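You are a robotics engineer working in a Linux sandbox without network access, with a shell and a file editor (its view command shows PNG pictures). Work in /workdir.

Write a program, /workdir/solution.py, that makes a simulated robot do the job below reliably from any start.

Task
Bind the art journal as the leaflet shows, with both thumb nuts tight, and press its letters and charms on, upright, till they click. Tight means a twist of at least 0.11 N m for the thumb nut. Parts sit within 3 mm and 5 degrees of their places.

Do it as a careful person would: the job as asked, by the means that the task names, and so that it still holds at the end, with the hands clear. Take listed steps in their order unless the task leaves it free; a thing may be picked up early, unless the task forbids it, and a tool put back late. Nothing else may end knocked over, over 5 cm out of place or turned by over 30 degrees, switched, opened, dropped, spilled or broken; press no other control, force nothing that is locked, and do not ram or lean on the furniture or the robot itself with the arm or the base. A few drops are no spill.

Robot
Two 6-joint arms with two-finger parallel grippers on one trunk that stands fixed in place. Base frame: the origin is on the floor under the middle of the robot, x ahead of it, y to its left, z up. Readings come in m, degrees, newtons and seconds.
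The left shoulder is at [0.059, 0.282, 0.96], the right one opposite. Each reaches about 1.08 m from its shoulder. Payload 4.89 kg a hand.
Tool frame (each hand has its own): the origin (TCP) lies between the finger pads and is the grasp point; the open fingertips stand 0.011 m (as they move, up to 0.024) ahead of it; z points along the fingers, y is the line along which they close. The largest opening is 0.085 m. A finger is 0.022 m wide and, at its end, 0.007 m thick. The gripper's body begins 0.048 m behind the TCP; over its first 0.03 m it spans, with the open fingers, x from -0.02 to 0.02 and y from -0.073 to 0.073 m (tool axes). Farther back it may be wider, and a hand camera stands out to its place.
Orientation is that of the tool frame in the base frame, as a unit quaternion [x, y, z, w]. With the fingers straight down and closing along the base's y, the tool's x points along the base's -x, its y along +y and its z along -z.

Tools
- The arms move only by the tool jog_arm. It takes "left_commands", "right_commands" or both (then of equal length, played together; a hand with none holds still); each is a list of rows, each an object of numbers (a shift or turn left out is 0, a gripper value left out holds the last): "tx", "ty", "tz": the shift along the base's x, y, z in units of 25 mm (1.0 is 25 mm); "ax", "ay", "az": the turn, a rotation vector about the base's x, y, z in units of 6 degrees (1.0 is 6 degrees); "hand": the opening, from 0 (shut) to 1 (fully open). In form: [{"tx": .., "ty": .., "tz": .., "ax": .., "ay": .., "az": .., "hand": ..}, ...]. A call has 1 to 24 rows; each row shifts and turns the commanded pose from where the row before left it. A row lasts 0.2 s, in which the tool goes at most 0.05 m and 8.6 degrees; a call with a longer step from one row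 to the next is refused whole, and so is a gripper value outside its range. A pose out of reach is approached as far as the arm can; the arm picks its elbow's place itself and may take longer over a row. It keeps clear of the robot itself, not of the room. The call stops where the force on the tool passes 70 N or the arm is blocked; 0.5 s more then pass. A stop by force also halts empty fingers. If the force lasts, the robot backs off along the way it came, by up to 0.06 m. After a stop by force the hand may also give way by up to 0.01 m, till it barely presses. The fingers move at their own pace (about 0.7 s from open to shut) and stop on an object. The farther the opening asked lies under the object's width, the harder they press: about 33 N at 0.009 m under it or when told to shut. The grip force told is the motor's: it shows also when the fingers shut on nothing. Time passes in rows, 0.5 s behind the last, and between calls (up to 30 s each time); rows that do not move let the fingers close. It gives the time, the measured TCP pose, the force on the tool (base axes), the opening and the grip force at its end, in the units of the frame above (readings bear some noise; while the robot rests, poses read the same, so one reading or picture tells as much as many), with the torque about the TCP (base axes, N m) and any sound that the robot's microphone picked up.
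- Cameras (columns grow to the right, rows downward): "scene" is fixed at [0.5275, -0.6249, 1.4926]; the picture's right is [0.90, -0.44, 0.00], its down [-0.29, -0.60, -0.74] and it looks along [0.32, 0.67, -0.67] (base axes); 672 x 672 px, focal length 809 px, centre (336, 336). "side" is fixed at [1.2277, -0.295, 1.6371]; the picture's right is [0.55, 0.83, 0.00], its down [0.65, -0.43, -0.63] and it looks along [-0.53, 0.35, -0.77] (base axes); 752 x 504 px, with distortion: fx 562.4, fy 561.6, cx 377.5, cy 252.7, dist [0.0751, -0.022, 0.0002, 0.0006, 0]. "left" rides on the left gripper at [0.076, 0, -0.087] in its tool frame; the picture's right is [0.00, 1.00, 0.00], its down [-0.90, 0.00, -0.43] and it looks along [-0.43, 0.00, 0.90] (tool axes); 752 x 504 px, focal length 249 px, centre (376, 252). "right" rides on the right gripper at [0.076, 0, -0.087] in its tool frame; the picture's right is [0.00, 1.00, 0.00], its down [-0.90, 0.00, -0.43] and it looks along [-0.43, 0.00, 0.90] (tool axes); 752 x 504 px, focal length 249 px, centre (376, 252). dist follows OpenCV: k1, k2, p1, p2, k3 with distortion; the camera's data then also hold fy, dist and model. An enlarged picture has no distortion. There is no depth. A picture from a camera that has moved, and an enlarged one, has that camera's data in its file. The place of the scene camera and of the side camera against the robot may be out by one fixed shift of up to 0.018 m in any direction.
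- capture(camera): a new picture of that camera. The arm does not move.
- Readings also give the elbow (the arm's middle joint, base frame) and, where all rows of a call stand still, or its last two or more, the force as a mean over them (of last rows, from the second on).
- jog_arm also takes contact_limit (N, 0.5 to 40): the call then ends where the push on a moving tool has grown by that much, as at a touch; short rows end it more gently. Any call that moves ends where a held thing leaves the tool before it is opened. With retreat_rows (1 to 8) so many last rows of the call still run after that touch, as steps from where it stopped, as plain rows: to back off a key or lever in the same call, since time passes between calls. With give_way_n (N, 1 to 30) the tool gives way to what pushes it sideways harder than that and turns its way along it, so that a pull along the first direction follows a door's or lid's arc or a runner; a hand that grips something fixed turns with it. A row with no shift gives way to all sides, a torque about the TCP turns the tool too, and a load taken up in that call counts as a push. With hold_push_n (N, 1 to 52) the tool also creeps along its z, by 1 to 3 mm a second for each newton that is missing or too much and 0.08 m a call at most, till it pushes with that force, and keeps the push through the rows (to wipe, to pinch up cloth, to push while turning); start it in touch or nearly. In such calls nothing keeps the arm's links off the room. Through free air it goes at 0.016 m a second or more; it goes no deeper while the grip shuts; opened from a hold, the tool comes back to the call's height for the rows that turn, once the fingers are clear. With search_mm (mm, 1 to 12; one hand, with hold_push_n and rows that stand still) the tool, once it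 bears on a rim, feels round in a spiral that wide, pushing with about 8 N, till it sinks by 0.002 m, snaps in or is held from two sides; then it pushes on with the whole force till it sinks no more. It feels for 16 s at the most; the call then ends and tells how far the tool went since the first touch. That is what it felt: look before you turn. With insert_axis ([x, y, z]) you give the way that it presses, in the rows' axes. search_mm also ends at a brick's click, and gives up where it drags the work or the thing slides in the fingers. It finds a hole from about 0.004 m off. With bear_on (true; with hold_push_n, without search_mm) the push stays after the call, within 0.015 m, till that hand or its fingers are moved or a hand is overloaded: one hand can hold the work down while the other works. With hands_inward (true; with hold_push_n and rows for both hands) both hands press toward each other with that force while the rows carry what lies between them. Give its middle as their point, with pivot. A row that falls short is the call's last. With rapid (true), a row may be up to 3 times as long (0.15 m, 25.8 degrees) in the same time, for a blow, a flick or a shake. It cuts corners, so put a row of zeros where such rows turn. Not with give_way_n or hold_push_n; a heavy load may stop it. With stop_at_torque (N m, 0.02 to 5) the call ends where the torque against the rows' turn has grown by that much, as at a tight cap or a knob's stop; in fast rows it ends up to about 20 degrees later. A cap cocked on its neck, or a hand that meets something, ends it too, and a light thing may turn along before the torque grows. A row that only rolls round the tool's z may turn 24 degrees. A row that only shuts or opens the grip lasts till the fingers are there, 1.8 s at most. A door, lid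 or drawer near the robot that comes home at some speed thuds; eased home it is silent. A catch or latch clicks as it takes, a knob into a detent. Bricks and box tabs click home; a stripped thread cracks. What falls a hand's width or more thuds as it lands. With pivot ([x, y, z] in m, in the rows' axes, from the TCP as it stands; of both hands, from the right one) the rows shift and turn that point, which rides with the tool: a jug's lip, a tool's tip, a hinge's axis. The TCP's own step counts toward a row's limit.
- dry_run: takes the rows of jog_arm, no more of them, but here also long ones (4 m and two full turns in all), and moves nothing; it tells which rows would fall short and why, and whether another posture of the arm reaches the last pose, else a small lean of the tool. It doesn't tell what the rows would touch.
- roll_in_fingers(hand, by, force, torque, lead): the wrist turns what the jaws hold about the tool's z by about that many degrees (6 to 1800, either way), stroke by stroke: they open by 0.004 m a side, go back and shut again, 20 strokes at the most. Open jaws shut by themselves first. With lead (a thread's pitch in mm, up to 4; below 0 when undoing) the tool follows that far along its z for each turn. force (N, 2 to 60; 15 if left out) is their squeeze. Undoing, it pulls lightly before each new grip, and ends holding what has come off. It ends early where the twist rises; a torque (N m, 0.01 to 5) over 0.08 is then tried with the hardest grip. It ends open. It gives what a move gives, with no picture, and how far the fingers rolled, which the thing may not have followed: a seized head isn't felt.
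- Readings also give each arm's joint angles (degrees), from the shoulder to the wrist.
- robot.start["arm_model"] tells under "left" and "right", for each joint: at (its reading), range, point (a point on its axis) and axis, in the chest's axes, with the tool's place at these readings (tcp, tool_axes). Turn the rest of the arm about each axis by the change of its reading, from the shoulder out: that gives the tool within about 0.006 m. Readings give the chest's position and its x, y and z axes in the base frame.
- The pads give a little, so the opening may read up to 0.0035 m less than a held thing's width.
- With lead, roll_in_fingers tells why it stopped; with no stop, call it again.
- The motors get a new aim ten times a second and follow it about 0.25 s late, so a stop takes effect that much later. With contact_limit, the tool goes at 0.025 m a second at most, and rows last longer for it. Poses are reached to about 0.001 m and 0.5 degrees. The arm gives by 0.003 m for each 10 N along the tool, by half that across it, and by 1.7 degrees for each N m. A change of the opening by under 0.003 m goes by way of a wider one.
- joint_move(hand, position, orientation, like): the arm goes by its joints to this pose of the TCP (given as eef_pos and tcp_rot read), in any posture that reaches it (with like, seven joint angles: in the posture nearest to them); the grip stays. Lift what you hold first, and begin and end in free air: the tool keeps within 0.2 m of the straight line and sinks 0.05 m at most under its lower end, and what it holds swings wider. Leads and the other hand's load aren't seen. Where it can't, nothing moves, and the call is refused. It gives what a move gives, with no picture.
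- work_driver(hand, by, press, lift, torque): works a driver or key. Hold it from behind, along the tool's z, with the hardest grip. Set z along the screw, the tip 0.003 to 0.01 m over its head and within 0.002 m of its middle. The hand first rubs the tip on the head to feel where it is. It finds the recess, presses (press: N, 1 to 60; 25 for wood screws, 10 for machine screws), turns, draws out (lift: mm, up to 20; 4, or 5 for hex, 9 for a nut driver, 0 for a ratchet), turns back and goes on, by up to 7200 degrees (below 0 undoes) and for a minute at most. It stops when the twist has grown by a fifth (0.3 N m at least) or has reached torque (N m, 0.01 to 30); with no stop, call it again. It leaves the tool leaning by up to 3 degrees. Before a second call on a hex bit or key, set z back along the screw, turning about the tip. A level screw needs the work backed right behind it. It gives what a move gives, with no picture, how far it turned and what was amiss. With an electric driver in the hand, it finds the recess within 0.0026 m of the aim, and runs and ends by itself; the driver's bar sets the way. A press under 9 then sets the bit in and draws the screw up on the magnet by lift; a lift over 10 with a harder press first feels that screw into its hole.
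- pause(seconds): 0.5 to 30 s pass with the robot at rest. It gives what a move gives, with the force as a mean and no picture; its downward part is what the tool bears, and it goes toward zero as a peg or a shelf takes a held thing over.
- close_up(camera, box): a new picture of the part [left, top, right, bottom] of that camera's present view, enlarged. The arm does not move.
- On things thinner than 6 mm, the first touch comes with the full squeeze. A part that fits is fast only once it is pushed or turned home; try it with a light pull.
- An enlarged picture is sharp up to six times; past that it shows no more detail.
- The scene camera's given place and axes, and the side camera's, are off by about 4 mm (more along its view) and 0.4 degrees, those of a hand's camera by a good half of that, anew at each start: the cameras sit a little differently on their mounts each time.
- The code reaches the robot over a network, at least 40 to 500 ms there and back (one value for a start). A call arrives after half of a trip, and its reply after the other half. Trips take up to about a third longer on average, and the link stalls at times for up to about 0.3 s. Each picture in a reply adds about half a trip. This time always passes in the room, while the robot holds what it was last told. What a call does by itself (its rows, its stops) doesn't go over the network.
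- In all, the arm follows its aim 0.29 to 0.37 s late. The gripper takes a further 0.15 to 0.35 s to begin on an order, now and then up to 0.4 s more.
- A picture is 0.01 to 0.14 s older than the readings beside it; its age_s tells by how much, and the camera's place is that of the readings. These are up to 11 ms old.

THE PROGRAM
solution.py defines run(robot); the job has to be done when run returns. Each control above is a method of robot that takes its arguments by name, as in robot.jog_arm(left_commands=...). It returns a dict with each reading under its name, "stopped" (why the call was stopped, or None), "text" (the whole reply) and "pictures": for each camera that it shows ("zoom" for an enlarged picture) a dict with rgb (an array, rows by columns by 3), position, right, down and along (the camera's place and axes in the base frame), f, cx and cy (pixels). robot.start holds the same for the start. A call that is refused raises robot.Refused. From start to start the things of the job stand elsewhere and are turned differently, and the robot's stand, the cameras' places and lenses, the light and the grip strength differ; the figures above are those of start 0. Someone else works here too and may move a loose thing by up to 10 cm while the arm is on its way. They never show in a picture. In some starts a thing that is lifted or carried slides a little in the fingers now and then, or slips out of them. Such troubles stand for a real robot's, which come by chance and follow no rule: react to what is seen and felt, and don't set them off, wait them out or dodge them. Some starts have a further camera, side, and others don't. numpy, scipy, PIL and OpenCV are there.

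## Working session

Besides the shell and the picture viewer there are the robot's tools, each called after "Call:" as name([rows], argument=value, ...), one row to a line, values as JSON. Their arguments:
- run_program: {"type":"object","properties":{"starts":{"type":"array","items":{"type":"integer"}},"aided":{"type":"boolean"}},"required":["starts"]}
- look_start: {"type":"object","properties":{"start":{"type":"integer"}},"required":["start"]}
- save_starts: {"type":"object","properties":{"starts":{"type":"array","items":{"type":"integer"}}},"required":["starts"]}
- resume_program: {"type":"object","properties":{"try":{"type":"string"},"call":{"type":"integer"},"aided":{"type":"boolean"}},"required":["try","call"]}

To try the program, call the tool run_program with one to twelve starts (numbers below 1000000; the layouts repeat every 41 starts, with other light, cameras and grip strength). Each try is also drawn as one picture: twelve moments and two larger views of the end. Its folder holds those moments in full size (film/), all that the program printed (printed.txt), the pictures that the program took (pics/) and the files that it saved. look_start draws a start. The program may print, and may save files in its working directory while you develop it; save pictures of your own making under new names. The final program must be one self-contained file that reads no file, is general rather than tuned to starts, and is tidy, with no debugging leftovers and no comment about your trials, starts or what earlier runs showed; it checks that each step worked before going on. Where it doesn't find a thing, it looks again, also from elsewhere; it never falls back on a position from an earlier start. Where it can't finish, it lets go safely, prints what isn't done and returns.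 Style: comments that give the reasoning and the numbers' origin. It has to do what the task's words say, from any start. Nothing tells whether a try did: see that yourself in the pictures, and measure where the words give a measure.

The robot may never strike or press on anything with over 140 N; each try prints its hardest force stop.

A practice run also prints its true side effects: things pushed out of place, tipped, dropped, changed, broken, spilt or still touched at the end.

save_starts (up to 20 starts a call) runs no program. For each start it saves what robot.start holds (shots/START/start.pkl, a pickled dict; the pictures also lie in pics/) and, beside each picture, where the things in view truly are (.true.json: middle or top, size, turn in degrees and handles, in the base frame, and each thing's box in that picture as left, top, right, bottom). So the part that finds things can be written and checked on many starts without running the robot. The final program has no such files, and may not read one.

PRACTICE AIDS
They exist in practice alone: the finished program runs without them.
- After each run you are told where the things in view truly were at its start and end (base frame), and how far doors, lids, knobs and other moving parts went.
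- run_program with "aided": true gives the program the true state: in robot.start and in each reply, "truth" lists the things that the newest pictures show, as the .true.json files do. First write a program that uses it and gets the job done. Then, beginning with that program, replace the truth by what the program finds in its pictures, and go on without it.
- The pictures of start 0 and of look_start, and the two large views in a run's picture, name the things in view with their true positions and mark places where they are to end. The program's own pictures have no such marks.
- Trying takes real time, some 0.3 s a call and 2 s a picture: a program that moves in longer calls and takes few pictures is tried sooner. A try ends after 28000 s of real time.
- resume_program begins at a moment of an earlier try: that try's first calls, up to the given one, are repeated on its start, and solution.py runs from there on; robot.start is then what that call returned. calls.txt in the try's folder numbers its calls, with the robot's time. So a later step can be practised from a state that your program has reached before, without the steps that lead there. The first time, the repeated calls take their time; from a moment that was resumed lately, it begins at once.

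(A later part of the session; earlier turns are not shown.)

```bash
cd /workdir && cat src/45_kinds.py src/48_finder.py
```

```text
# ======================================================================
# What the parts look like
# ======================================================================
# Sizes and prints (mm) are traced from calibrated pictures. Colours are as
# they show once a picture is balanced so that the mat has its own colour.

MAT, TABLE = (140, 145, 147), (185, 176, 170)
WHITE, CREAM, SKY = (224, 224, 224), (224, 211, 173), (203, 224, 235)
TAN, FUR, WALNUT, BRASS = (183, 144, 110), (173, 129, 85), (108, 84, 68), (175, 133, 52)
BLUE, RED, ROSE, GREEN, YELLOW = (72, 100, 164), (173, 76, 76), (193, 72, 78), (85, 150, 95), (220, 185, 80)
USUAL_SIGHT = unit([0.3, 0.2, 1])


def disc(x, y, length, width=None):
    return ellipse(length, width or length, 16) + (x, y)


def within(outline, point):
    return cv2.pointPolygonTest(np.float32(outline), tuple(map(float, point)), False) > 0


class Kind:
    """A sort of part: a flat prism with a print on its face. Its frame lies
    in its middle, with z out of the face and x to the head of the print. A
    part without a print is the same either way up and either way round."""

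    def __init__(self, name, outline, height, body, face=None, prints=(), holes=(), count=1, lined=True):
        self.name, self.count, self.outline = name, count, outline
        self.size = np.r_[np.ptp(outline, axis=0), height] * MM
        self.round = len(outline) > 4 and abs(self.size[0] - self.size[1]) < MM
        self.plain, self.long = not prints, self.size[0] > 0.06
        self.relief = []      # boxes, in its frame, of what stands on its face
        spacing = 3 if self.long else 1.5
        self.edges = Edges().prism(outline, -height / 2, height / 2, spacing)
        for shape, side in itertools.product(holes, (1, -1)):
            self.edges.rim(shape, side * height / 2, side * EZ)
        for shape, ink in prints if lined else ():
            lines = Edges().rim(shape, height / 2, EZ, spacing).table
            # Shapes of one colour that overlap have no line between them.
            kin = [other for other, same in prints if same == ink and other is not shape]
            self.edges.add([line for line in lines if not any(within(other, line[:2] / MM) for other in kin)])
        self.edge_share = len(self.edges.facing(USUAL_SIGHT)[0]) / len(self.edges.table)
        # Probes: points on the surface, with their normals, the area that
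        # each stands for and the colour that belongs there.
        probes, area = [], cv2.contourArea(np.float32(outline))
        for side, number in ((1, 80 if prints else 30), (-1, 30)):
            pitch = math.sqrt(area / number)
            grid = (np.linspace(-0.5, 0.5, 2 * max(2, round(n / pitch)) + 1)[1::2] * n for n in self.size[:2] / MM)
            points = [point for point in itertools.product(*grid) if within(outline, point)]
            for point in points:
                inks = [ink for shape, ink in prints if within(shape, point)]
                colour = body if side < 0 else inks[-1] if inks else face or body
                amid = side > 0 and lined and bool(prints) and within(0.75 * outline, point)
                if colour and not any(within(shape, point) for shape in holes):
                    probes.append(((*point, side * height / 2), side * EZ, area / len(points), (colour, amid)))
        ring = np.vstack([outline, outline[:1]])
        along = np.r_[0, np.cumsum(np.linalg.norm(np.diff(ring, axis=0), axis=1))]
        for at in (np.arange(20) + 0.5) * along[-1] / 20:
            a, b = ring[np.searchsorted(along, at) - 1:][:2]
            point = [np.interp(at, along, ring[:, k]) for k in (0, 1)]
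            probes.append(((*point, 0), (*unit(b - a)[::-1] * (1, -1), 0), along[-1] / 20 * height, (body, False)))
        points, self.normals, self.areas, colours = zip(*probes)
        self.probes, self.normals, self.areas = np.array(points) * MM, np.array(self.normals), np.array(self.areas)
        self.area = np.maximum(self.normals @ USUAL_SIGHT, 0) @ self.areas
        self.palette = sorted(set(colours))
        self.inks = np.array([self.palette.index(colour) for colour in colours])
        # Its skin: points all over it, closest where fingers meet its sides.
        rim = np.c_[[np.interp(np.arange(0, along[-1], 2.0), along, ring[:, k]) for k in (0, 1)]].T
        self.skin = np.vstack([np.c_[np.vstack([rim, outline]), np.full(len(rim) + len(outline), z)] * MM
                               for z in np.linspace(-height / 2, height / 2, 5)] + [self.probes])

    def turnings(self):
        """Orientations to begin a search from: on each face, at many yaws."""
        if self.long:
            return np.array([turn(EZ, yaw) @ turn(EX, roll) for roll in (0, 45, 90, -45) for yaw in range(0, 180, 6)])
        faces = [turn(EX, 0), turn(EX, 90)]
        if not self.plain:
            faces += [turn(EX, -90), turn(EY, 90), turn(EY, -90), turn(EX, 180)]
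        return np.array([turn(EZ, yaw) @ face for face in faces for yaw in range(0, 180 if self.plain else 360, 15)])

    def lookalikes(self, pose):
        """Poses in which the part has much the same outline."""
        if not self.plain:
            step = 30 if self.round else 90 if max(self.size) < 0.03 else 180
            return [pose @ Pose(R=turn(EX, flip) @ turn(EZ, yaw)) for flip in (0, 180) for yaw in range(0, 360, step)]
        poses = [Pose(pose.p, least_turn(pose.R[:, 2], EZ * np.sign(pose.R[2, 2])) @ pose.R)]
        poses += [pose @ Pose(R=turn(axis, degrees)) for degrees in (0, -30, 30, 90) for axis in (EX, EY)[:1 + self.round]]
        return poses + [pose @ Pose(EX * shift * MM) for shift in range(-80, 81, 4) if self.long]


class Sheet(Kind):
    """A page or the front cover, with holes along its spine. What it bears on
    its face is given as boxes (x, y, length, width), all 4 mm high."""

    def __init__(self, name, colour, height, paper, relief, overlap):
        super().__init__(name, rectangle(*PAGE_SIZE), height, colour, prints=[(paper, None)],
                         holes=[disc(*post, 6.5) for post in POSTS], lined=False)
        for x, y, *size in relief:
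            self.edges.prism(rectangle(*size) + (x, y), height / 2, height / 2 + 4, 4, creases=False)
            self.relief.append(Box(Pose(np.array([x, y, height / 2 + 2]) * MM), np.r_[size, 4] * MM, name))
        self.edge_share = len(self.edges.facing(USUAL_SIGHT)[0]) / len(self.edges.table)
        self.overlap = overlap * MM     # how far the fingers reach onto it

    def turnings(self):
        return np.array([turn(EZ, yaw) @ turn(EX, roll) for yaw in range(-30, 31, 10) for roll in range(0, 360, 15)])

    def lookalikes(self, pose):
        return [pose @ Pose(R=turn(EX, flip) @ turn(EZ, yaw)) for flip in (0, 180) for yaw in (0, 180)]


def bands(*rows):
    """Book spines, each with its label."""
    return [(rectangle(*size) + (x, (left + right) / 2), ink) for x, left, right, colour in rows
            for size, ink in (((3.5, left - right), colour), ((1.3, 10), WHITE))]


def heart_print():
    t = np.linspace(0, 2 * math.pi, 28, endpoint=False)
    up = 13 * np.cos(t) - 5 * np.cos(2 * t) - 2 * np.cos(3 * t) - np.cos(4 * t)
    return np.c_[up + 2.7, 16 * np.sin(t) ** 3] * 0.475


D_PRINT = [(np.array([(6.9, 6.5), (5.8, 5), (-5.6, 5), (-7, 6.6), (-7.1, -0.9), (-6.2, -3.7), (-4.6, -5.3), (-2.2, -6.2),
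                      (0, -6.4), (3, -6.1), (5, -4.9), (6.2, -3.4), (6.9, -1)]), WHITE),
           (np.array([(5.8, 2), (5.7, 0), (5.1, -1.5), (3.5, -2.6), (0, -3.2), (-2.9, -3), (-4.6, -2.4), (-5.8, -0.9),
                      (-5.9, 2)]), BLUE)]
A_PRINT = [(np.array([(7.2, 1.5), (-5.4, 5.8), (-7, 6.7), (-7, 3.1), (-5.5, 4.4), (-2.4, 3.3), (-2.4, -1), (-5.6, -1.9),
                      (-7, -0.9), (-7, -6.3), (-5.2, -5.2), (7.2, -1.3)]), WHITE),
           (np.array([(4.2, 1.1), (-0.8, -0.5), (-0.8, 2.8)]), RED)]
BEAR_PRINT = [(disc(*blob), FUR) for blob in [(8.8, 0, 14, 15.5), (-5.5, 0, 19, 15)] + [
    (x, side * y, size) for x, y, size in ((14.5, 6, 5.4), (-2.4, 8.3, 6.5), (-13.3, 6.2, 7.6)) for side in (1, -1)]]
POST_HOLES = [disc(x, 0, 6.5) for x, _ in POSTS]

STRIP = Kind("spacer strip", rectangle(150, 18), 4, TAN, holes=POST_HOLES, count=5)
BAR = Kind("spine bar", rectangle(150, 18), 7, WALNUT, holes=POST_HOLES)
NUT = Kind("thumb nut", ellipse(17, 17, 32), 12, BRASS, holes=[disc(0, 0, 5.6)], count=2)
LETTER_D = Kind("letter D", rectangle(22, 20), 10, BLUE, prints=D_PRINT, count=2)
LETTER_A = Kind("letter A", rectangle(22, 20), 10, RED, prints=A_PRINT)
BOOKS = Kind("books charm", rectangle(20, 26), 10, TAN, CREAM,
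             bands((5.6, 7, -8.3, ROSE), (1.85, 8.7, -8, BLUE), (-2.05, 7.3, -10, YELLOW), (-5.85, 9.4, -10.4, GREEN)))
HEART = Kind("heart charm", ellipse(22, 22, 32), 10, WHITE, prints=[(heart_print(), ROSE)])
BEAR = Kind("bear charm", ellipse(50, 40, 48), 10, TAN, SKY, BEAR_PRINT)

# The cover's studs, in the order in which the leaflet fills them.
ORNAMENTS = [(LETTER_D, -50, 10), (LETTER_A, -50, -12), (LETTER_D, -50, -34), (BOOKS, 54, -31), (HEART, 54, 8), (BEAR, 4, -12)]
# The pages in the leaflet's order. The fingers reach well onto a page's
# picture panel, but stay short of the cover's studs.
PAGES = [Sheet(f"{name} page", colour, 2, rectangle(124, 78) + (0, -7), [(0, -7, 124, 78)], 27) for name, colour in (
    ("pink", (228, 165, 175)), ("yellow", (230, 200, 105)), ("green", (150, 195, 140)),
    ("blue", (130, 175, 218)), ("purple", (185, 155, 215)))]
COVER = Sheet("front cover", (70, 68, 74), 4, rectangle(142, 82) + (0, -9), [(x, y, 8, 8) for _, x, y in ORNAMENTS], 16)
# The cover's black outline hardly shows, but its white paper does.
COVER.edges.rim(rectangle(142, 82) + (0, -9), 2, spacing=3)
SHEETS = PAGES + [COVER]
# Those with colours of their own come first, as what is found hides the rest.
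SMALL_KINDS = [LETTER_D, LETTER_A, HEART, BAR, STRIP, BEAR, BOOKS, NUT]
# ======================================================================
# Finding parts in pictures
# ======================================================================

SHADES = 48     # steps to which each colour channel is rounded


def shade_index(rgb):
    """One number for each colour; the steps are finer in the dark."""
    steps = np.minimum(np.sqrt(rgb / 300) * SHADES, SHADES - 1).astype(np.int32)
    return (steps[..., 0] * SHADES + steps[..., 1]) * SHADES + steps[..., 2]


@functools.lru_cache(maxsize=None)
def likeness(colour):
    """For each shade index: how well (0 to 1) it could be this colour, lit
    more or less strongly."""
    def hue_and_level(rgb):
        red, green, blue = np.log(rgb + 12).T
        return np.array([red - green, blue - green, green]).T

    levels = ((np.arange(SHADES) + 0.5) / SHADES) ** 2 * 300
    shades = np.stack(np.meshgrid(levels, levels, levels, indexing="ij"), -1).reshape(-1, 3)
    # Upright faces get some four tenths of the light that level ones do.
    lit = np.clip(shades.sum(1, keepdims=True) / sum(colour), 0.4, 1.1)
    off = hue_and_level(shades) - hue_and_level(lit * colour)
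    vivid = np.linalg.norm(hue_and_level(np.array(colour))[:2])
    return np.exp(-0.5 * (((off[:, :2] / (0.06 + 0.17 * vivid)) ** 2).sum(1) + (off[:, 2] / 0.25) ** 2))


@functools.lru_cache(maxsize=None)
def ink_scores(kind):
    """For each of the kind's colours and each shade: how much it speaks for
    the part, rather than for the bare mat or table. The last shade is mute."""
    ground = np.maximum(likeness(MAT), likeness(TABLE))
    scores = {colour: np.r_[likeness(colour) - 0.4 * ground - 0.2, 0] for colour, _ in kind.palette}
    # Amid the print, any of its colours is half right: a pose that is a
    # little out must still beat one that shows the part's bare back.
    inks = [np.r_[likeness(colour) * 0.8 - 0.2, 0] for colour, amid in kind.palette if amid]
    return np.array([(scores[colour] + np.max(inks, axis=0)) / 2 if amid else scores[colour]
                     for colour, amid in kind.palette], np.float32)


class Scan:
    """A view made ready for judging many poses at once: its colours, its
    edges, and how far off the things that are known stand at each pixel."""
    COARSE = 4      # pixels to a cell of the depth map

    def __init__(self, view, solids):
        self.view = view
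        cells = np.stack(np.meshgrid(*(np.arange(n // self.COARSE) for n in view.rgb.shape[1::-1])), -1)
        pixels = (cells + 0.5) * self.COARSE - 0.5
        self.ways = np.dstack([(pixels - view.centre) / view.f, np.ones(pixels.shape[:2])]) @ view.pose.R.T
        depths = np.array([solid.met_at(view.pose.p, self.ways) for solid in solids] + [hands_met_at(view, self.ways)])
        nearest = np.array([solid.name for solid in solids] + ["hand"])[depths.argmin(0)]
        # What lies in a known thing's own surface is that thing, not a part.
        self.depth = depths.min(0) - np.where(np.isin(nearest, ("mat", "table", "hand")), 0, 4.5 * MM)
        nearest[np.isinf(self.depth)] = ""
        # Each picture has its own exposure and tint.
        ground, colour = ("mat", MAT) if (nearest == "mat").mean() > 0.2 * (nearest == "table").mean() else ("table", TABLE)
        samples = sample(view.smooth, pixels[nearest == ground])
        gain = np.float32(colour / np.maximum(np.median(samples, axis=0), 1) if len(samples) > 50 else 1)
        self.shades = shade_index(view.smooth * gain)
        # The floor is wooden too, so its colours say nothing.
        self.shades[np.kron(nearest == "", np.ones((self.COARSE,) * 2, bool))] = SHADES ** 3
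        # Thin edges, with their direction as a doubled angle, blurred by 1 mm.
        blur = max(1.0, MM * view.f / np.median(self.depth[np.isfinite(self.depth) & (nearest != "hand")]))
        image = cv2.GaussianBlur(np.log(view.rgb * gain + 30), (0, 0), max(0.7, 0.25 * blur))
        dx, dy = (cv2.Sobel(image, cv2.CV_32F, *order) * max(0.7, 0.25 * blur) for order in ((1, 0), (0, 1)))
        doubled = np.dstack([(dy * dy - dx * dx).sum(2), -2 * (dx * dy).sum(2)])
        strength = np.sqrt(np.linalg.norm(doubled, axis=2))
        thin = cv2.Canny(np.int16(dx * 300), np.int16(dy * 300), 25, 50, L2gradient=True) > 0
        self.edges = cv2.GaussianBlur(unit(doubled).astype(np.float32) * (thin * np.minimum(strength / 0.4, 1))[..., None],
                                      (0, 0), blur) * np.float32(2.5 * blur)

    def cover(self, part):
        """Blanks out a part that has been found, so that it isn't found twice."""
        self.depth[np.isfinite(part.boxes()[0].met_at(self.view.pose.p, self.ways))] = 0

    def locate(self, local):
        """Pixels of points (..., 3, n) in camera axes, and whether they show."""
        depth = np.maximum(local[..., 2, :], MM)
        u, v = (local[..., k, :] / depth * self.view.f + np.float32(self.view.centre[k] + 0.5) for k in (0, 1))
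        rows, columns = self.shades.shape
        shows = (u >= 0) & (u < columns) & (v >= 0) & (v < rows)
        u, v = np.clip(u, 0, columns - 1).astype(np.int32), np.clip(v, 0, rows - 1).astype(np.int32)
        return v, u, shows & (depth < self.depth[v // self.COARSE, u // self.COARSE] + 2.5 * MM)

    def judge(self, kind, places, axes, stride=1):
        """For each pose: how well the colours fit, how well the edges do,
        both summed over the share of the part that shows, and that share."""
        camera = self.view.pose
        turned = (camera.R.T @ axes).astype(np.float32)
        shifted = camera.local(places).astype(np.float32)[:, :, None]
        sight = unit(np.einsum("nji,nj->ni", axes, camera.p - places)).astype(np.float32)

        def in_camera(vectors):
            return (turned.reshape(-1, 3) @ vectors.T.astype(np.float32)).reshape(len(places), 3, -1)

        v, u, shows = self.locate(in_camera(kind.probes[::stride]) + shifted)
        weight = np.maximum(sight @ (kind.normals * kind.areas[:, None])[::stride].T.astype(np.float32), 0)
        share = (weight * shows).sum(1) / weight.sum(1)
        colours = (weight * shows * ink_scores(kind)[kind.inks[::stride], self.shades[v, u]]).sum(1) * stride / kind.area

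        table = kind.edges.table[::max(1, stride * len(kind.edges.table) // 130) | 1].astype(np.float32)
        local, way = in_camera(table[:, :3]) + shifted, in_camera(table[:, 3:6])
        v, u, shows = self.locate(local)
        a, b = sight @ table[:, 6:9].T, sight @ table[:, 9:12].T
        facing = ((a > 0) != (b > 0)) | ((np.minimum(a, b) > 0.2) & (table[:, 12] > 0))
        x, y = (way[:, k] - local[:, k] / local[:, 2] * way[:, 2] for k in (0, 1))
        found = self.edges[v, u]
        agree = (found[..., 0] * (x * x - y * y) + found[..., 1] * 2 * x * y) / (x * x + y * y + 1e-3)
        # A pose that explains more lines, such as a print's, counts for more.
        edges = ((np.clip(agree, 0, 1) - 0.2) * (facing & shows)).sum(1) / (kind.edge_share * len(table))
        return np.array([colours, edges, share])


def merit(kind, scans, places, axes, stride=1):
    """How well each pose explains the scans, from 0 to about 1."""
    sums = np.hstack([sum(scan.judge(kind, places[k:k + 2000], axes[k:k + 2000], stride) for scan in scans)
                      for k in range(0, len(places), 2000)])
    # What shows but little cannot be sure.
    return (0.6 * sums[0] + 0.6 * sums[1]) / np.maximum(sums[2] + 0.15, 1.2)


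def climb(kind, scans, poses, first_step, last_step, freedom=np.ones(6), frame=Pose()):
    """Improves the poses by ever smaller random steps (mm), and drops the
    worst on the way. Gives the rest, the best first. Freedom scales the steps
    along and about the axes of a frame that rides on the part."""
    random, tries = np.random.default_rng(0), 32
    places, axes = np.array([pose.p for pose in poses]), np.array([pose.R for pose in poses])
    scores = merit(kind, scans, places, axes)
    # A turn about each axis is sized by how far it moves the part's edges.
    levers = np.sqrt((kind.size ** 2).sum() - kind.size ** 2 @ frame.R ** 2) / 3
    for size in np.geomspace(first_step, last_step, 10) * MM:
        kept = np.argsort(-scores)[:min(24, max(4, round(0.85 * len(scores))))]
        places, axes, scores = places[kept], axes[kept], scores[kept]
        steps = random.normal(size=(len(places) * tries, 6)) * size * freedom / np.r_[1, 1, 1, levers]
        steps *= random.random(steps.shape) < 0.6
        turns = Rotation.from_rotvec(steps[:, 3:] @ frame.R.T).as_matrix()
        shifts = steps[:, :3] @ frame.R.T + frame.p - turns @ frame.p
        old_axes = np.repeat(axes, tries, 0)
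        new_places, new_axes = np.repeat(places, tries, 0) + (old_axes @ shifts[..., None])[..., 0], old_axes @ turns
        new = merit(kind, scans, new_places, new_axes)
        best = new.reshape(-1, tries).argmax(1) + tries * np.arange(len(places))
        better = new[best] > scores
        places[better], axes[better], scores[better] = new_places[best[better]], new_axes[best[better]], new[best[better]]
    return [Pose(places[k], axes[k]) for k in np.argsort(-scores)[:4]]


class Part:
    """A part and its pose. Support and merit say how well the pictures bore
    that pose out, rank how it compares with other poses in those pictures."""

    def __init__(self, kind, pose, support=1.0, merit=1.0, rank=0.0):
        self.kind, self.pose = kind, pose
        self.support, self.merit, self.rank = support, merit, rank

    @property
    def sure(self):
        return self.support > 0.45 and self.merit > 0.2 and self.support + self.merit > 0.9

    def at(self, pose):
        return Part(self.kind, pose, self.support, self.merit)

    def surroundings(self, margin=0.02):
        """Points that a picture of it should take in."""
        signs = np.array(list(itertools.product((-1, 1), repeat=3)))
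        return self.pose(signs * (self.kind.size / 2 + margin * np.array([1, 1, 0.3])))

    def spheres(self):
        """Its body as spheres (x, y, z, radius), for keeping it clear of things."""
        points = self.pose(np.vstack([self.kind.probes, self.kind.edges.table[::2, :3]]))
        return np.c_[points, np.zeros(len(points))]

    def boxes(self):
        return [Box(self.pose, self.kind.size, self.kind.name)] + [
            Box(self.pose @ box.pose, 2 * box.half, box.name) for box in self.kind.relief]


def measure(kind, pose, scans, solids, leeway=None, frame=Pose()):
    """The part with its pose refined on the edges."""
    fit = fit_edges(kind.edges, pose, [scan.view for scan in scans], (2, 1.3, 0.9, 0.7), leeway, solids, frame)
    value = merit(kind, scans, fit.pose.p[None], fit.pose.R[None])[0]
    lines = fit.count / (len(scans) * kind.edge_share * len(kind.edges.table))
    return Part(kind, fit.pose, fit.support, value, value + (fit.support - 0.35) * lines)


def settle(kind, scans, poses, solids):
    """The best part that can be made of some rough poses."""
    poses = climb(kind, scans, poses, 4, 1)[:2]
    # The outline alone fits in several ways; the print or the holes decide.
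    poses = climb(kind, scans, [alike for pose in poses for alike in kind.lookalikes(pose)], 2, 0.4)
    part = max((measure(kind, pose, scans, solids) for pose in poses), key=lambda part: part.rank)
    if kind.plain and part.pose.tilt > 90:
        part.pose = part.pose @ Pose(R=turn(EX, 180))
    # A slight tilt is hard to tell, and most parts lie level on something.
    if part.pose.tilt < 12:
        pose = Pose(part.pose.p, turn(EZ, part.pose.yaw))
        above = pose(kind.skin * (0.9, 0.9, 0)) + 4 * MM * EZ
        sink = min(solid.met_at(above, -EZ).min() for solid in solids) - 4.2 * MM - kind.size[2] / 2
        for drop, free in ((sink, 0.01), (0, 5)):
            if -5 * MM < drop < 3.2 * MM:
                level = measure(kind, pose.shifted(-drop * EZ), scans, solids, (5, 5, free, 0.01, 0.01, 10))
                if level.support > part.support - 0.07:
                    return level
    return part


def showing(scans, points, share=0.3):
    """The scans in which that share of the points shows: the four sharpest."""
    points = np.reshape(points, (-1, 3))
    shares = [scan.locate(scan.view.pose.local(points).T)[2].mean() for scan in scans]
    return [scan for shown, scan in sorted(zip(shares, scans), key=lambda pair: np.linalg.norm(
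        pair[1].view.pose.p - points.mean(0)) / (0.5 + pair[0])) if shown > share][:4]


def likely_places(kind, scans, spots):
    """The spots round which the pictures hold the kind's colours in about the
    right shares, the likeliest first."""
    facing = np.maximum(kind.normals @ USUAL_SIGHT, 0) * kind.areas
    colours = sorted({colour for colour, _ in kind.palette})
    shares = np.bincount([colours.index(kind.palette[ink][0]) for ink in kind.inks], facing) / kind.area
    # Only colours that stand out from the ground say anything.
    marks = [np.r_[np.maximum(likeness(colour) - likeness(MAT), 0), 0].astype(np.float32) for colour in colours]
    telling = np.sqrt(shares) * [mark.max() ** 4 for mark in marks]
    total, seen = np.zeros(len(spots)), np.zeros(len(spots))
    for scan in scans:
        local = scan.view.pose.local(spots)
        v, u, shows = scan.locate(local.T)
        if shows.any():
            size = (max(1, round(0.4 * kind.size[:2].min() * scan.view.f / np.median(local[shows, 2]))),) * 2
            found = np.array([cv2.blur(mark[scan.shades[::2, ::2]], size)[v[shows] // 2, u[shows] // 2] for mark in marks])
            total[shows] += telling @ np.minimum(found / (0.7 * shares[:, None] + 1e-6), 1) / telling.sum()
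            seen += shows
    likely = total / (seen + 0.5)
    order = np.argsort(-likely)
    return spots[order[likely[order] > 0.25]]


def best_starts(kind, scans, spots):
    """Rough poses near the best that the spots give: one for each orientation."""
    turnings = kind.turnings()
    places, axes = np.repeat(spots, len(turnings), 0), np.tile(turnings, (len(spots), 1, 1))
    order = np.argsort(-merit(kind, scans, places, axes, stride=3))
    order = order[np.linalg.norm(places[order] - places[order[0]], axis=1) < max(12 * MM, kind.size[1] / 2)]
    return [Pose(places[k], axes[k]) for k in order[np.sort(np.unique(order % len(turnings), return_index=True)[1])][:20]]


def search(kind, scans, spots, solids, wanted, known):
    """Finds up to so many parts of the kind at the spots, besides those known."""
    found, misses = [], 0
    while len(found) < wanted and misses < 5:
        spots = likely_places(kind, scans, spots)
        if not len(spots):
            break
        # The likeliest spot is somewhere on the part; its middle is near.
        near = spots[np.linalg.norm(spots - spots[0], axis=1) < 0.55 * kind.size.max()]
        near = near[::max(1, len(near) // 120)] if kind.long else near[:40]
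        starts = best_starts(kind, showing(scans, spots[0]), near)
        part = settle(kind, showing(scans, starts[0](kind.probes)) or scans[:4], starts, solids)
        if part.sure and all(other.boxes()[0].distance(part.pose.p) > 0.5 * MM for other in known + found):
            found.append(part)
            for scan in scans:
                scan.cover(part)
        else:
            misses += 1
            spots = spots[np.min([np.linalg.norm(spots - bad, axis=1) for bad in (spots[0], starts[0].p)], axis=0)
                          > 0.1 * kind.size.max() + 10 * MM]
    return found
```

```bash
cd /workdir && cat src/50_motion.py src/55_survey.py src/60_grasping.py
```

```text
# ======================================================================
# Getting about
# ======================================================================

def path_between(arm, a, b, spacing=0.012):
    """The poses that Arm.move passes from a to b."""
    (lean0, yaw0), (lean1, yaw1) = arm.unwound(a), arm.unwound(b)
    swing = math.hypot(math.radians(yaw1 - yaw0), np.linalg.norm(lean1 - lean0))
    count = math.ceil((np.linalg.norm(b.p - a.p) + 0.1 * swing) / spacing) + 1
    return [Pose(a.p + part * (b.p - a.p),
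                 cv2.Rodrigues(lean0 + part * (lean1 - lean0))[0] @ hand_axes(yaw0 + part * (yaw1 - yaw0)))
            for part in np.linspace(0, 1, count + 1)]


def route(arm, bench, goal, spheres):
    """Waypoints to the goal: straight if that is clear, else over the top."""
    start, solids = arm.pose, bench.solids() + arm.other.boxes()
    ends = clearance(spheres, [start, goal], solids)
    wanted = min(0.015, ends.min() - 0.5 * MM)
    best = (-np.inf, None)
    for height in (None, 0.11, 0.14, 0.17, 0.21, 0.26):
        for back in (0, 0.03, 0.08) if height else (0,):
            ways = [[goal]]
            if height:
                over = [pose.shifted(EZ * max(0, bench.frame.p[2] + height - pose.p[2]) - back * bench.frame.R[:, 0])
                        for pose in (start, goal)]
                ways = [[over[0], goal], [over[1], goal], over + [goal]]
            for way in ways:
                poses = [p for a, b in zip([start] + way, way) for p in path_between(arm, a, b)]
                if min(arm.slack(pose) for pose in poses[2:] + [goal]) < 0.002:
                    continue
                # The margin grows with the distance from either end.
                away = np.min([[np.linalg.norm(p.p - end.p) for p in poses] for end in (start, goal)], axis=0)
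                spare = (clearance(spheres, poses, solids) - np.minimum(0.015, wanted + 0.15 * away)).min()
                if spare >= 0:
                    return way
                best = max(best, (spare, way), key=lambda choice: choice[0])
    if best[0] + wanted < -1 * MM:
        raise Mishap(f"the {arm.name} arm finds no clear way", goal.p)
    return best[1]


def travel(arm, bench, goal, opening=None, rest=1):
    """Goes to the pose by a clear way."""
    spheres = arm.spheres(arm.opening, arm.opening if opening is None else opening)
    if not arm.move(*route(arm, bench, goal, spheres), opening=opening, rest=rest):
        raise Mishap(f"the {arm.name} arm was stopped on its way", arm.pose.p)


def park(arm, bench):
    """Takes the arm out of the other one's way."""
    place = np.array([0.48, 0.45 * arm.side, bench.frame.p[2] + 0.27])
    if np.linalg.norm(arm.pose.p - place) > 0.03:
        travel(arm, bench, Pose(place, DOWN), rest=0)


def vantage(arm, bench, points, eye, yaws=range(-120, 121, 15)):
    """A tool pose from which the camera, at the eye or as near to it as the
    arm can get, sees the points past the open fingers."""
    solids, spheres = bench.solids() + arm.other.boxes(), hand_spheres(85)
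    _, yaw_now = arm.unwound(arm.pose)
    home = unit((arm.shoulder - eye) * (1, 1, 0))
    options = []
    for retreat, yaw, pitch in itertools.product(np.arange(0, 0.26, 0.025), yaws, range(-25, 51, 5)):
        axes = hand_axes(yaw, pitch)
        tool = Pose(eye + home * retreat - axes @ CAMERA.p, axes)
        x, y, z = (tool @ CAMERA).local(points).T
        # The picture reaches 45 degrees up and 56 aside; the fingers come in
        # 7 degrees under its middle.
        up, aside = np.degrees(np.arctan2(-y, z)), np.degrees(np.arctan2(np.abs(x), z))
        excess = max(0, up.max() - 43) + max(0, -7 - up.min()) + max(0, aside.max() - 53)
        options.append((5 * excess + 500 * retreat + 0.2 * abs(yaw - yaw_now) + 0.4 * abs(yaw)
                        + 0.4 * abs(pitch - 5) + 0.5 * aside.max(), tool))
    for _, tool in sorted(options, key=lambda option: option[0]):
        if arm.slack(tool) > 0.012 and clearance(spheres, [tool], solids)[0] > 0.02:
            return tool
    raise Mishap(f"the {arm.name} camera has no place to look from", points.mean(0))


def view_from(arm, bench, points, eye, **options):
    """Takes a picture of the points from near the eye."""
    travel(arm, bench, vantage(arm, bench, points, eye, **options), opening=FULL_OPENING)
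    return arm.look(points)


# ======================================================================
# Taking stock of the bench
# ======================================================================

def calibration_views(arm, bench):
    """Pictures of the leaflet's print and the jig. The turns between them
    show the mount's sideways error, the tilts its error along the view."""
    target, views = bench.at(70, 0, 45), []
    for yaw, pitch, distance in ((0, 10, 0.32), (-65, 5, 0.3), (-30, 45, 0.3), (-10, 20, 0.24), (45, 15, 0.3), (-15, -10, 0.3)):
        for extra in range(0, 40, 4):
            axes = hand_axes(yaw * arm.side, pitch + extra)
            eye = target - distance * axes @ unit([-0.45, 0, 0.89]) - extra * 1.5 * MM * bench.frame.R[:, 0]
            tool = Pose(eye - axes @ CAMERA.p, axes)
            if arm.slack(tool) > 0.015 and clearance(hand_spheres(85), [tool], bench.solids())[0] > 0.025:
                travel(arm, bench, tool, opening=FULL_OPENING)
                views.append(arm.look(ball(target, 0.48 * distance)))
                break
    return views


def find_bench(crew):
    """Finds the jig and measures it, to a millimetre or two for now. Gives
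    the bench and the pictures of it."""
    arm, other = crew.left, crew.right
    other.move(Pose([0.48, -0.45, max(other.pose.p[2], 1.1)], DOWN))
    for x, y, pitch in ((0.6, 0.08, 25), (0.6, 0.25, 30), (0.6, -0.05, 30), (0.7, 0.1, 15), (0.48, 0.1, 25)):
        arm.move(Pose([x, y, 1.13], hand_axes(0, pitch)), opening=FULL_OPENING, rest=1)
        frame = spot_jig(arm.look(ball(arm.pose([0.03, 0, 0.3]), 0.19)))
        if frame is None:
            continue
        views = calibration_views(arm, Bench(frame))
        if calibrate(views):
            fit = fit_jig(frame, views)
            if fit.support > 0.4:
                return Bench(fit.pose), views
    raise Trouble("the jig was not found")


def view_of_patch(arm, bench, x, y, eye, z=(0,), **options):
    """A picture of the part of the bench within these ranges."""
    points = np.array([bench.at(*corner) for corner in itertools.product(x, y, z)])
    return view_from(arm, bench, points, bench.at(*eye), **options)


def bench_views(crew, bench, aside=0):
    """Overlapping pictures of the bench left of the rack, by turns from the
    front and from above, and two that look in behind the jig."""
    park(crew.right, bench)
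    views = [view_of_patch(crew.left, bench, (78, 125), (-75, 75), (70, y, 230)) for y in (150, -120)]
    for x, y in ((-20, -100), (-120, 20), (0, 130), (-120, 240), (0, 350), (-120, 460)):
        views.append(view_of_patch(crew.left, bench, (-145, 170), (y + aside - 130, y + aside + 130),
                                   (x, y + aside, 290), yaws=range(-30, 31, 15)))
    return views


def rack_views(crew, bench):
    """Pictures of the sheets' faces and of their backs."""
    park(crew.left, bench)
    return [view_of_patch(crew.right, bench, (-110, 100), (-430, -120), (-190, y, 280), (0, 110), yaws=range(-30, 31, 15))
            for y in (-140, -400)]


def views_round(crew, bench, point, radius):
    """Pictures of a spot from three sides."""
    arm = crew.left if bench.place_of(point)[1] > -150 else crew.right
    park(arm.other, bench)
    return [view_from(arm, bench, ball(point, radius), point + bench.frame.R @ np.array(way) * (0.11 + radius))
            for way in ((-0.6, 0.35, 0.9), (0, 0.05, 1.1), (-0.3, -0.5, 0.95))]


def slot_pose(bench, y):
    """A sheet stands on its spine and faces the jig, leaning back a little."""
    return Pose(bench.at(0, y - 1.7, 54), bench.frame.R @ turn(EX, -91))


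def read_rack(bench, views):
    """Tells by their colours which sheet stands in which slot."""
    bench.rack_unseen = False
    standing = [Part(PAGES[0], slot_pose(bench, y)) for y in SLOTS]
    merits, measured = np.zeros((len(SLOTS), len(SHEETS))), {}
    for slot, here in enumerate(standing):
        solids = bench.solids() + [part.boxes()[0] for part in standing if part is not here]
        scans = [Scan(view, solids) for view in views]
        for number, kind in enumerate(SHEETS):
            merits[slot, number] = merit(kind, scans, here.pose.p[None], here.pose.R[None])[0]
        measured[slot] = scans, solids
    for slot, number in zip(*linear_sum_assignment(-merits)):
        bench.loose.append(measure(SHEETS[number], standing[slot].pose, *measured[slot], (3, 1, 2, 2, 1, 1)))


def take_stock(bench, views):
    """Brings the list of loose parts up to date with the pictures."""
    known = [part for part in bench.loose if part.kind in SMALL_KINDS]
    solids = bench.solids(*known)
    scans = [Scan(view, solids) for view in views]
    for part in sorted(known, key=lambda part: SMALL_KINDS.index(part.kind)):
        near = showing(scans, part.pose(part.kind.probes), share=0.75)
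        if len(near) > 1:
            bench.loose.remove(part)
            part = measure(part.kind, part.pose, near, solids)
            if not (part.sure and part.support > 0.55):
                continue
            bench.loose.append(part)
        for scan in scans:
            scan.cover(part)
    spots = bench.spots()
    for kind in SMALL_KINDS:
        bench.loose += search(kind, scans, spots, solids, bench.missing(kind), bench.loose)


def survey(crew):
    """Calibrates both cameras and finds the bench and the parts on it."""
    bench, of_jig = find_bench(crew)
    of_bench = bench_views(crew, bench)
    park(crew.left, bench)
    of_jig += calibration_views(crew.right, bench)
    of_rack = rack_views(crew, bench)
    if not calibrate(of_jig + of_bench + of_rack):
        raise Trouble("the hand cameras could not be calibrated")
    bench.frame = fit_jig(bench.frame, of_jig + of_bench[:5]).pose
    read_rack(bench, of_rack)
    take_stock(bench, of_bench)
    return bench


def look_for(crew, bench, kind):
    """Searches the whole bench till a part of the kind is found."""
    for aside in (0, 60, -50, 120):
        if bench.lying(kind):
            return
        take_stock(bench, bench_views(crew, bench, aside))
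        if not bench.lying(kind):
            take_stock(bench, rack_views(crew, bench))
    if not bench.lying(kind):
        raise Trouble(f"no {kind.name} can be found")
# ======================================================================
# Choosing a grasp
# ======================================================================

PAD_HALF_WIDTH = 11 * MM
APPROACH = 0.045        # the straight way in to a grasp, along the fingers


class Grasp:
    """How an arm can take a part. A direct grasp also serves to fit it."""

    def __init__(self, arm, part, tool, opening, load, direct, cost):
        self.arm, self.part, self.tool, self.opening = arm, part, tool, opening
        self.load, self.direct, self.cost = load, direct, cost


def closing_lines(part):
    """The directions in which two sides of the part lie opposite."""
    axes = part.pose.R
    if not part.kind.round:
        return list(axes.T[int(part.kind.long):])
    tilted = part.pose.tilt > 12
    level = unit(np.cross(axes[:, 2], EZ if tilted else EX))
    return [turn(axes[:, 2], degrees) @ level for degrees in range(0, 180, 30 if tilted else 15)] + [axes[:, 2]]


def hand_turnings(part, most_lean):
    """Tool axes for gripping the part, each with the line that it closes on.
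    The jaws follow a sloping line wholly, in part or not at all; to get at a
    part they may also slope by themselves, or take it across its corners."""
    for line in closing_lines(part):
        slope = math.degrees(math.asin(np.clip(line[2], -1, 1)))
        if abs(slope) > 60:
            continue
        ways = [(0, 0)] + [(share * slope, 0) for share in (0.5, 1) if 3 < abs(share * slope) < 40]
        if not part.kind.round and abs(slope) < 12:
            ways += [(more, 0) for more in (6, -6, 12, -12)] + [(0, 45)] * (not part.kind.long)
        for (kept, across), sign in itertools.product(ways, (1, -1)):
            level = turn(EZ, across) @ unit(line * (1, 1, 0))
            y = sign * (level * math.cos(math.radians(kept)) + EZ * math.sin(math.radians(kept)))
            for lean in (0, 5, -5, 10, -10, 15, -15, 22, -22, 30, -30, 40, -40):
                if abs(lean) <= most_lean:
                    z = turn(y, lean) @ unit(y * y[2] - EZ)
                    yield np.c_[np.cross(y, z), y, z], sign * line


def between_pads(points):
    return points[np.abs(points[:, 0]) <= PAD_HALF_WIDTH]


def as_gripped(part, tool, line):
    """The part, with its pose in the tool frame, once the jaws have shut on
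    it. They centre it, and square it up unless it lies far askew."""
    pose = tool.inverse() @ part.pose
    if angle_between(line, tool.R[:, 1]) < 16:
        pose = Pose(pose.p, least_turn(line @ tool.R, EY) @ pose.R)
    across = between_pads(pose(part.kind.skin))[:, 1]
    return part.at(pose.shifted(-EY * (across.max() + across.min()) / 2))


def set_down_tilt(load, most_lean=40):
    """How far from level the load will be at best when it is set down."""
    lean = angle_between(load.pose.R[:, 2], -EZ)
    return max(0, (min(lean, 180 - lean) if load.kind.plain else lean) - most_lean)


def serves(arm, load, opening, seats, solids):
    """The seat, of those given, in which the arm can best put the load."""
    tools = [(seat @ load.pose.inverse(), seat) for seat in seats]
    for tool, seat in sorted(tools, key=lambda pair: abs(lean_and_yaw(pair[0].R)[1])):
        if (min(arm.slack(tool), arm.slack(tool.shifted(0.04 * EZ))) > 4 * MM
                and clearance(hand_spheres(round(opening / MM)), [tool], solids)[0] > 0.7 * MM):
            return seat
    return None


def blocked(spheres, tool, solids):
    centres = tool(spheres[:, :3])
    return any((solid.distance(centres) - spheres[:, 3]).min() < 0.2 * MM for solid in solids)


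def sink_jaws(part, axes, aside, gap, solids, headroom):
    """How deep the jaws can go round the part. Gives the tool's pose, the
    opening and the share of the part's sides that the pads reach, or None.
    The fingertips keep the headroom, if any, over the part's underside."""
    skin = between_pads((part.pose(part.kind.skin) - part.pose.p) @ axes - aside * EX)
    if not len(skin):
        return None
    low, high = skin[:, 1].min(), skin[:, 1].max()
    sides = [skin[np.abs(skin[:, 1] - edge) < 1.2 * MM, 2] for edge in (low, high)]
    middle = part.pose.p + axes @ [aside, (low + high) / 2, 0]
    deepest = max(side.max() for side in sides) + MM
    if headroom is not None:
        up = part.pose.R[:, 2] @ axes
        corner = (middle - part.pose.p) @ part.pose.R[:, 2] - PAD_HALF_WIDTH * abs(up[0])
        deepest = min(deepest, (corner + part.kind.size[2] / 2 - headroom) / max(-up[2], 0.1))
    depths = np.arange(deepest, max(side.min() for side in sides) + MM, -0.5 * MM)[:30]
    bites = np.min([np.clip((depths[:, None] - side) / (1.5 * MM), 0, 1).mean(1) for side in sides], axis=0)
    width, opening = high - low, high - low + 2 * gap
    tools = [Pose(middle + axes[:, 2] * (depth - fingertip(width)), axes) for depth in depths[bites > 0.3]]
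    spheres = hand_spheres(round(opening / MM))
    if not tools or blocked(spheres, tools[-1], solids):
        return None
    free = clearance(np.vstack([spheres, hand_spheres(round(width / MM))]), tools, solids) > 0.2 * MM
    tool = tools[free.argmax()]
    way_in = [tool.shifted(-back * axes[:, 2]) for back in np.linspace(3 * MM, APPROACH, 10)]
    if not free.any() or clearance(spheres, way_in, solids).min() < 0.2 * MM:
        return None
    return tool, opening, bites[free.argmax()]


def best_grasp(crew, bench, part, seats=(), without=(), roomy=False):
    """The grasp that costs least in awkwardness, or None. With seats for the
    part, direct grasps come first. Roomy asks for an easy grasp only."""
    kind = part.kind
    around = bench.solids(part, *without)
    solids = sorted((solid for solid in around if solid.distance(part.pose.p) < 0.25), key=lambda solid: solid.distance(part.pose.p))
    options = []
    for axes, line in hand_turnings(part, 15 if roomy else 40):
        load = as_gripped(part, Pose(part.pose.p, axes), line)
        skew, lean_on_part = angle_between(line, axes[:, 1]), angle_between(load.pose.R[:, 2], -EZ)
        cost = 0.1 * abs(lean_and_yaw(axes)[1]) + 0.5 * angle_between(axes[:, 2], -EZ) + 0.8 * skew
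        asides = (0, 18, -18, 36, -36, 60, -60) if kind.long else (0, 3, -3, 6, -6)
        rough = Pose(part.pose.p - 0.02 * axes[:, 2], axes)
        arms = [arm for arm in (crew.left, crew.right) if arm.slack(rough) > -0.05 * kind.long]
        for arm, aside, gap in itertools.product(arms, asides, (5,) if roomy else (5, 2.5)):
            more = cost + 8 * (arm is crew.right) + abs(aside) * (0.4 if kind.long else 2) + 4 * (5 - gap)
            if seats and skew < 13 and lean_on_part < 33 and abs(aside) < 20:
                options.append((more + 0.6 * lean_on_part, True, arm, axes, line, aside * MM, gap * MM))
            options.append((more + 70 + set_down_tilt(load), False, arm, axes, line, aside * MM, gap * MM))
    best = None
    for cost, direct, arm, axes, line, aside, gap in sorted(options, key=lambda option: option[0]):
        if best and cost >= best.cost:
            break
        rough = Pose(part.pose.p + axes @ [aside, 0, -0.02], axes)
        if min(arm.slack(rough), arm.slack(rough.shifted(0.04 * EZ))) < 5 * MM:
            continue
        # Strips are let go above their seat; the rest are held till they sit.
        sunk = sink_jaws(part, axes, aside, gap, solids, 2 * MM if direct and not kind.long else None)
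        if sunk is None:
            continue
        tool, opening, bite = sunk
        load = as_gripped(part, tool, line)
        cost += 60 * max(0, 0.7 - bite) + 50 * sum(
            np.linalg.norm(tool.p - failed.p) < 8 * MM and abs(axes[:, 1] @ failed.R[:, 1]) > 0.95
            for failed in bench.failed_grasps)
        if (not best or cost < best.cost) and (not direct or serves(arm, load, opening - gap, seats, around)):
            best = Grasp(arm, part, tool, opening, load, direct, cost)
            if roomy:
                break
    return best


def lying_on(bench, part):
    """The loose parts that would be lifted with this one."""
    lifts = [Pose(EZ * height * MM) for height in (3, 5, 8, 12, 16, 20)]
    return [other for other in bench.loose if other is not part and other.pose.p[2] > part.pose.p[2] - 8 * MM
            and clearance(part.spheres(), lifts, other.boxes()).min() < -1.2 * MM]
```

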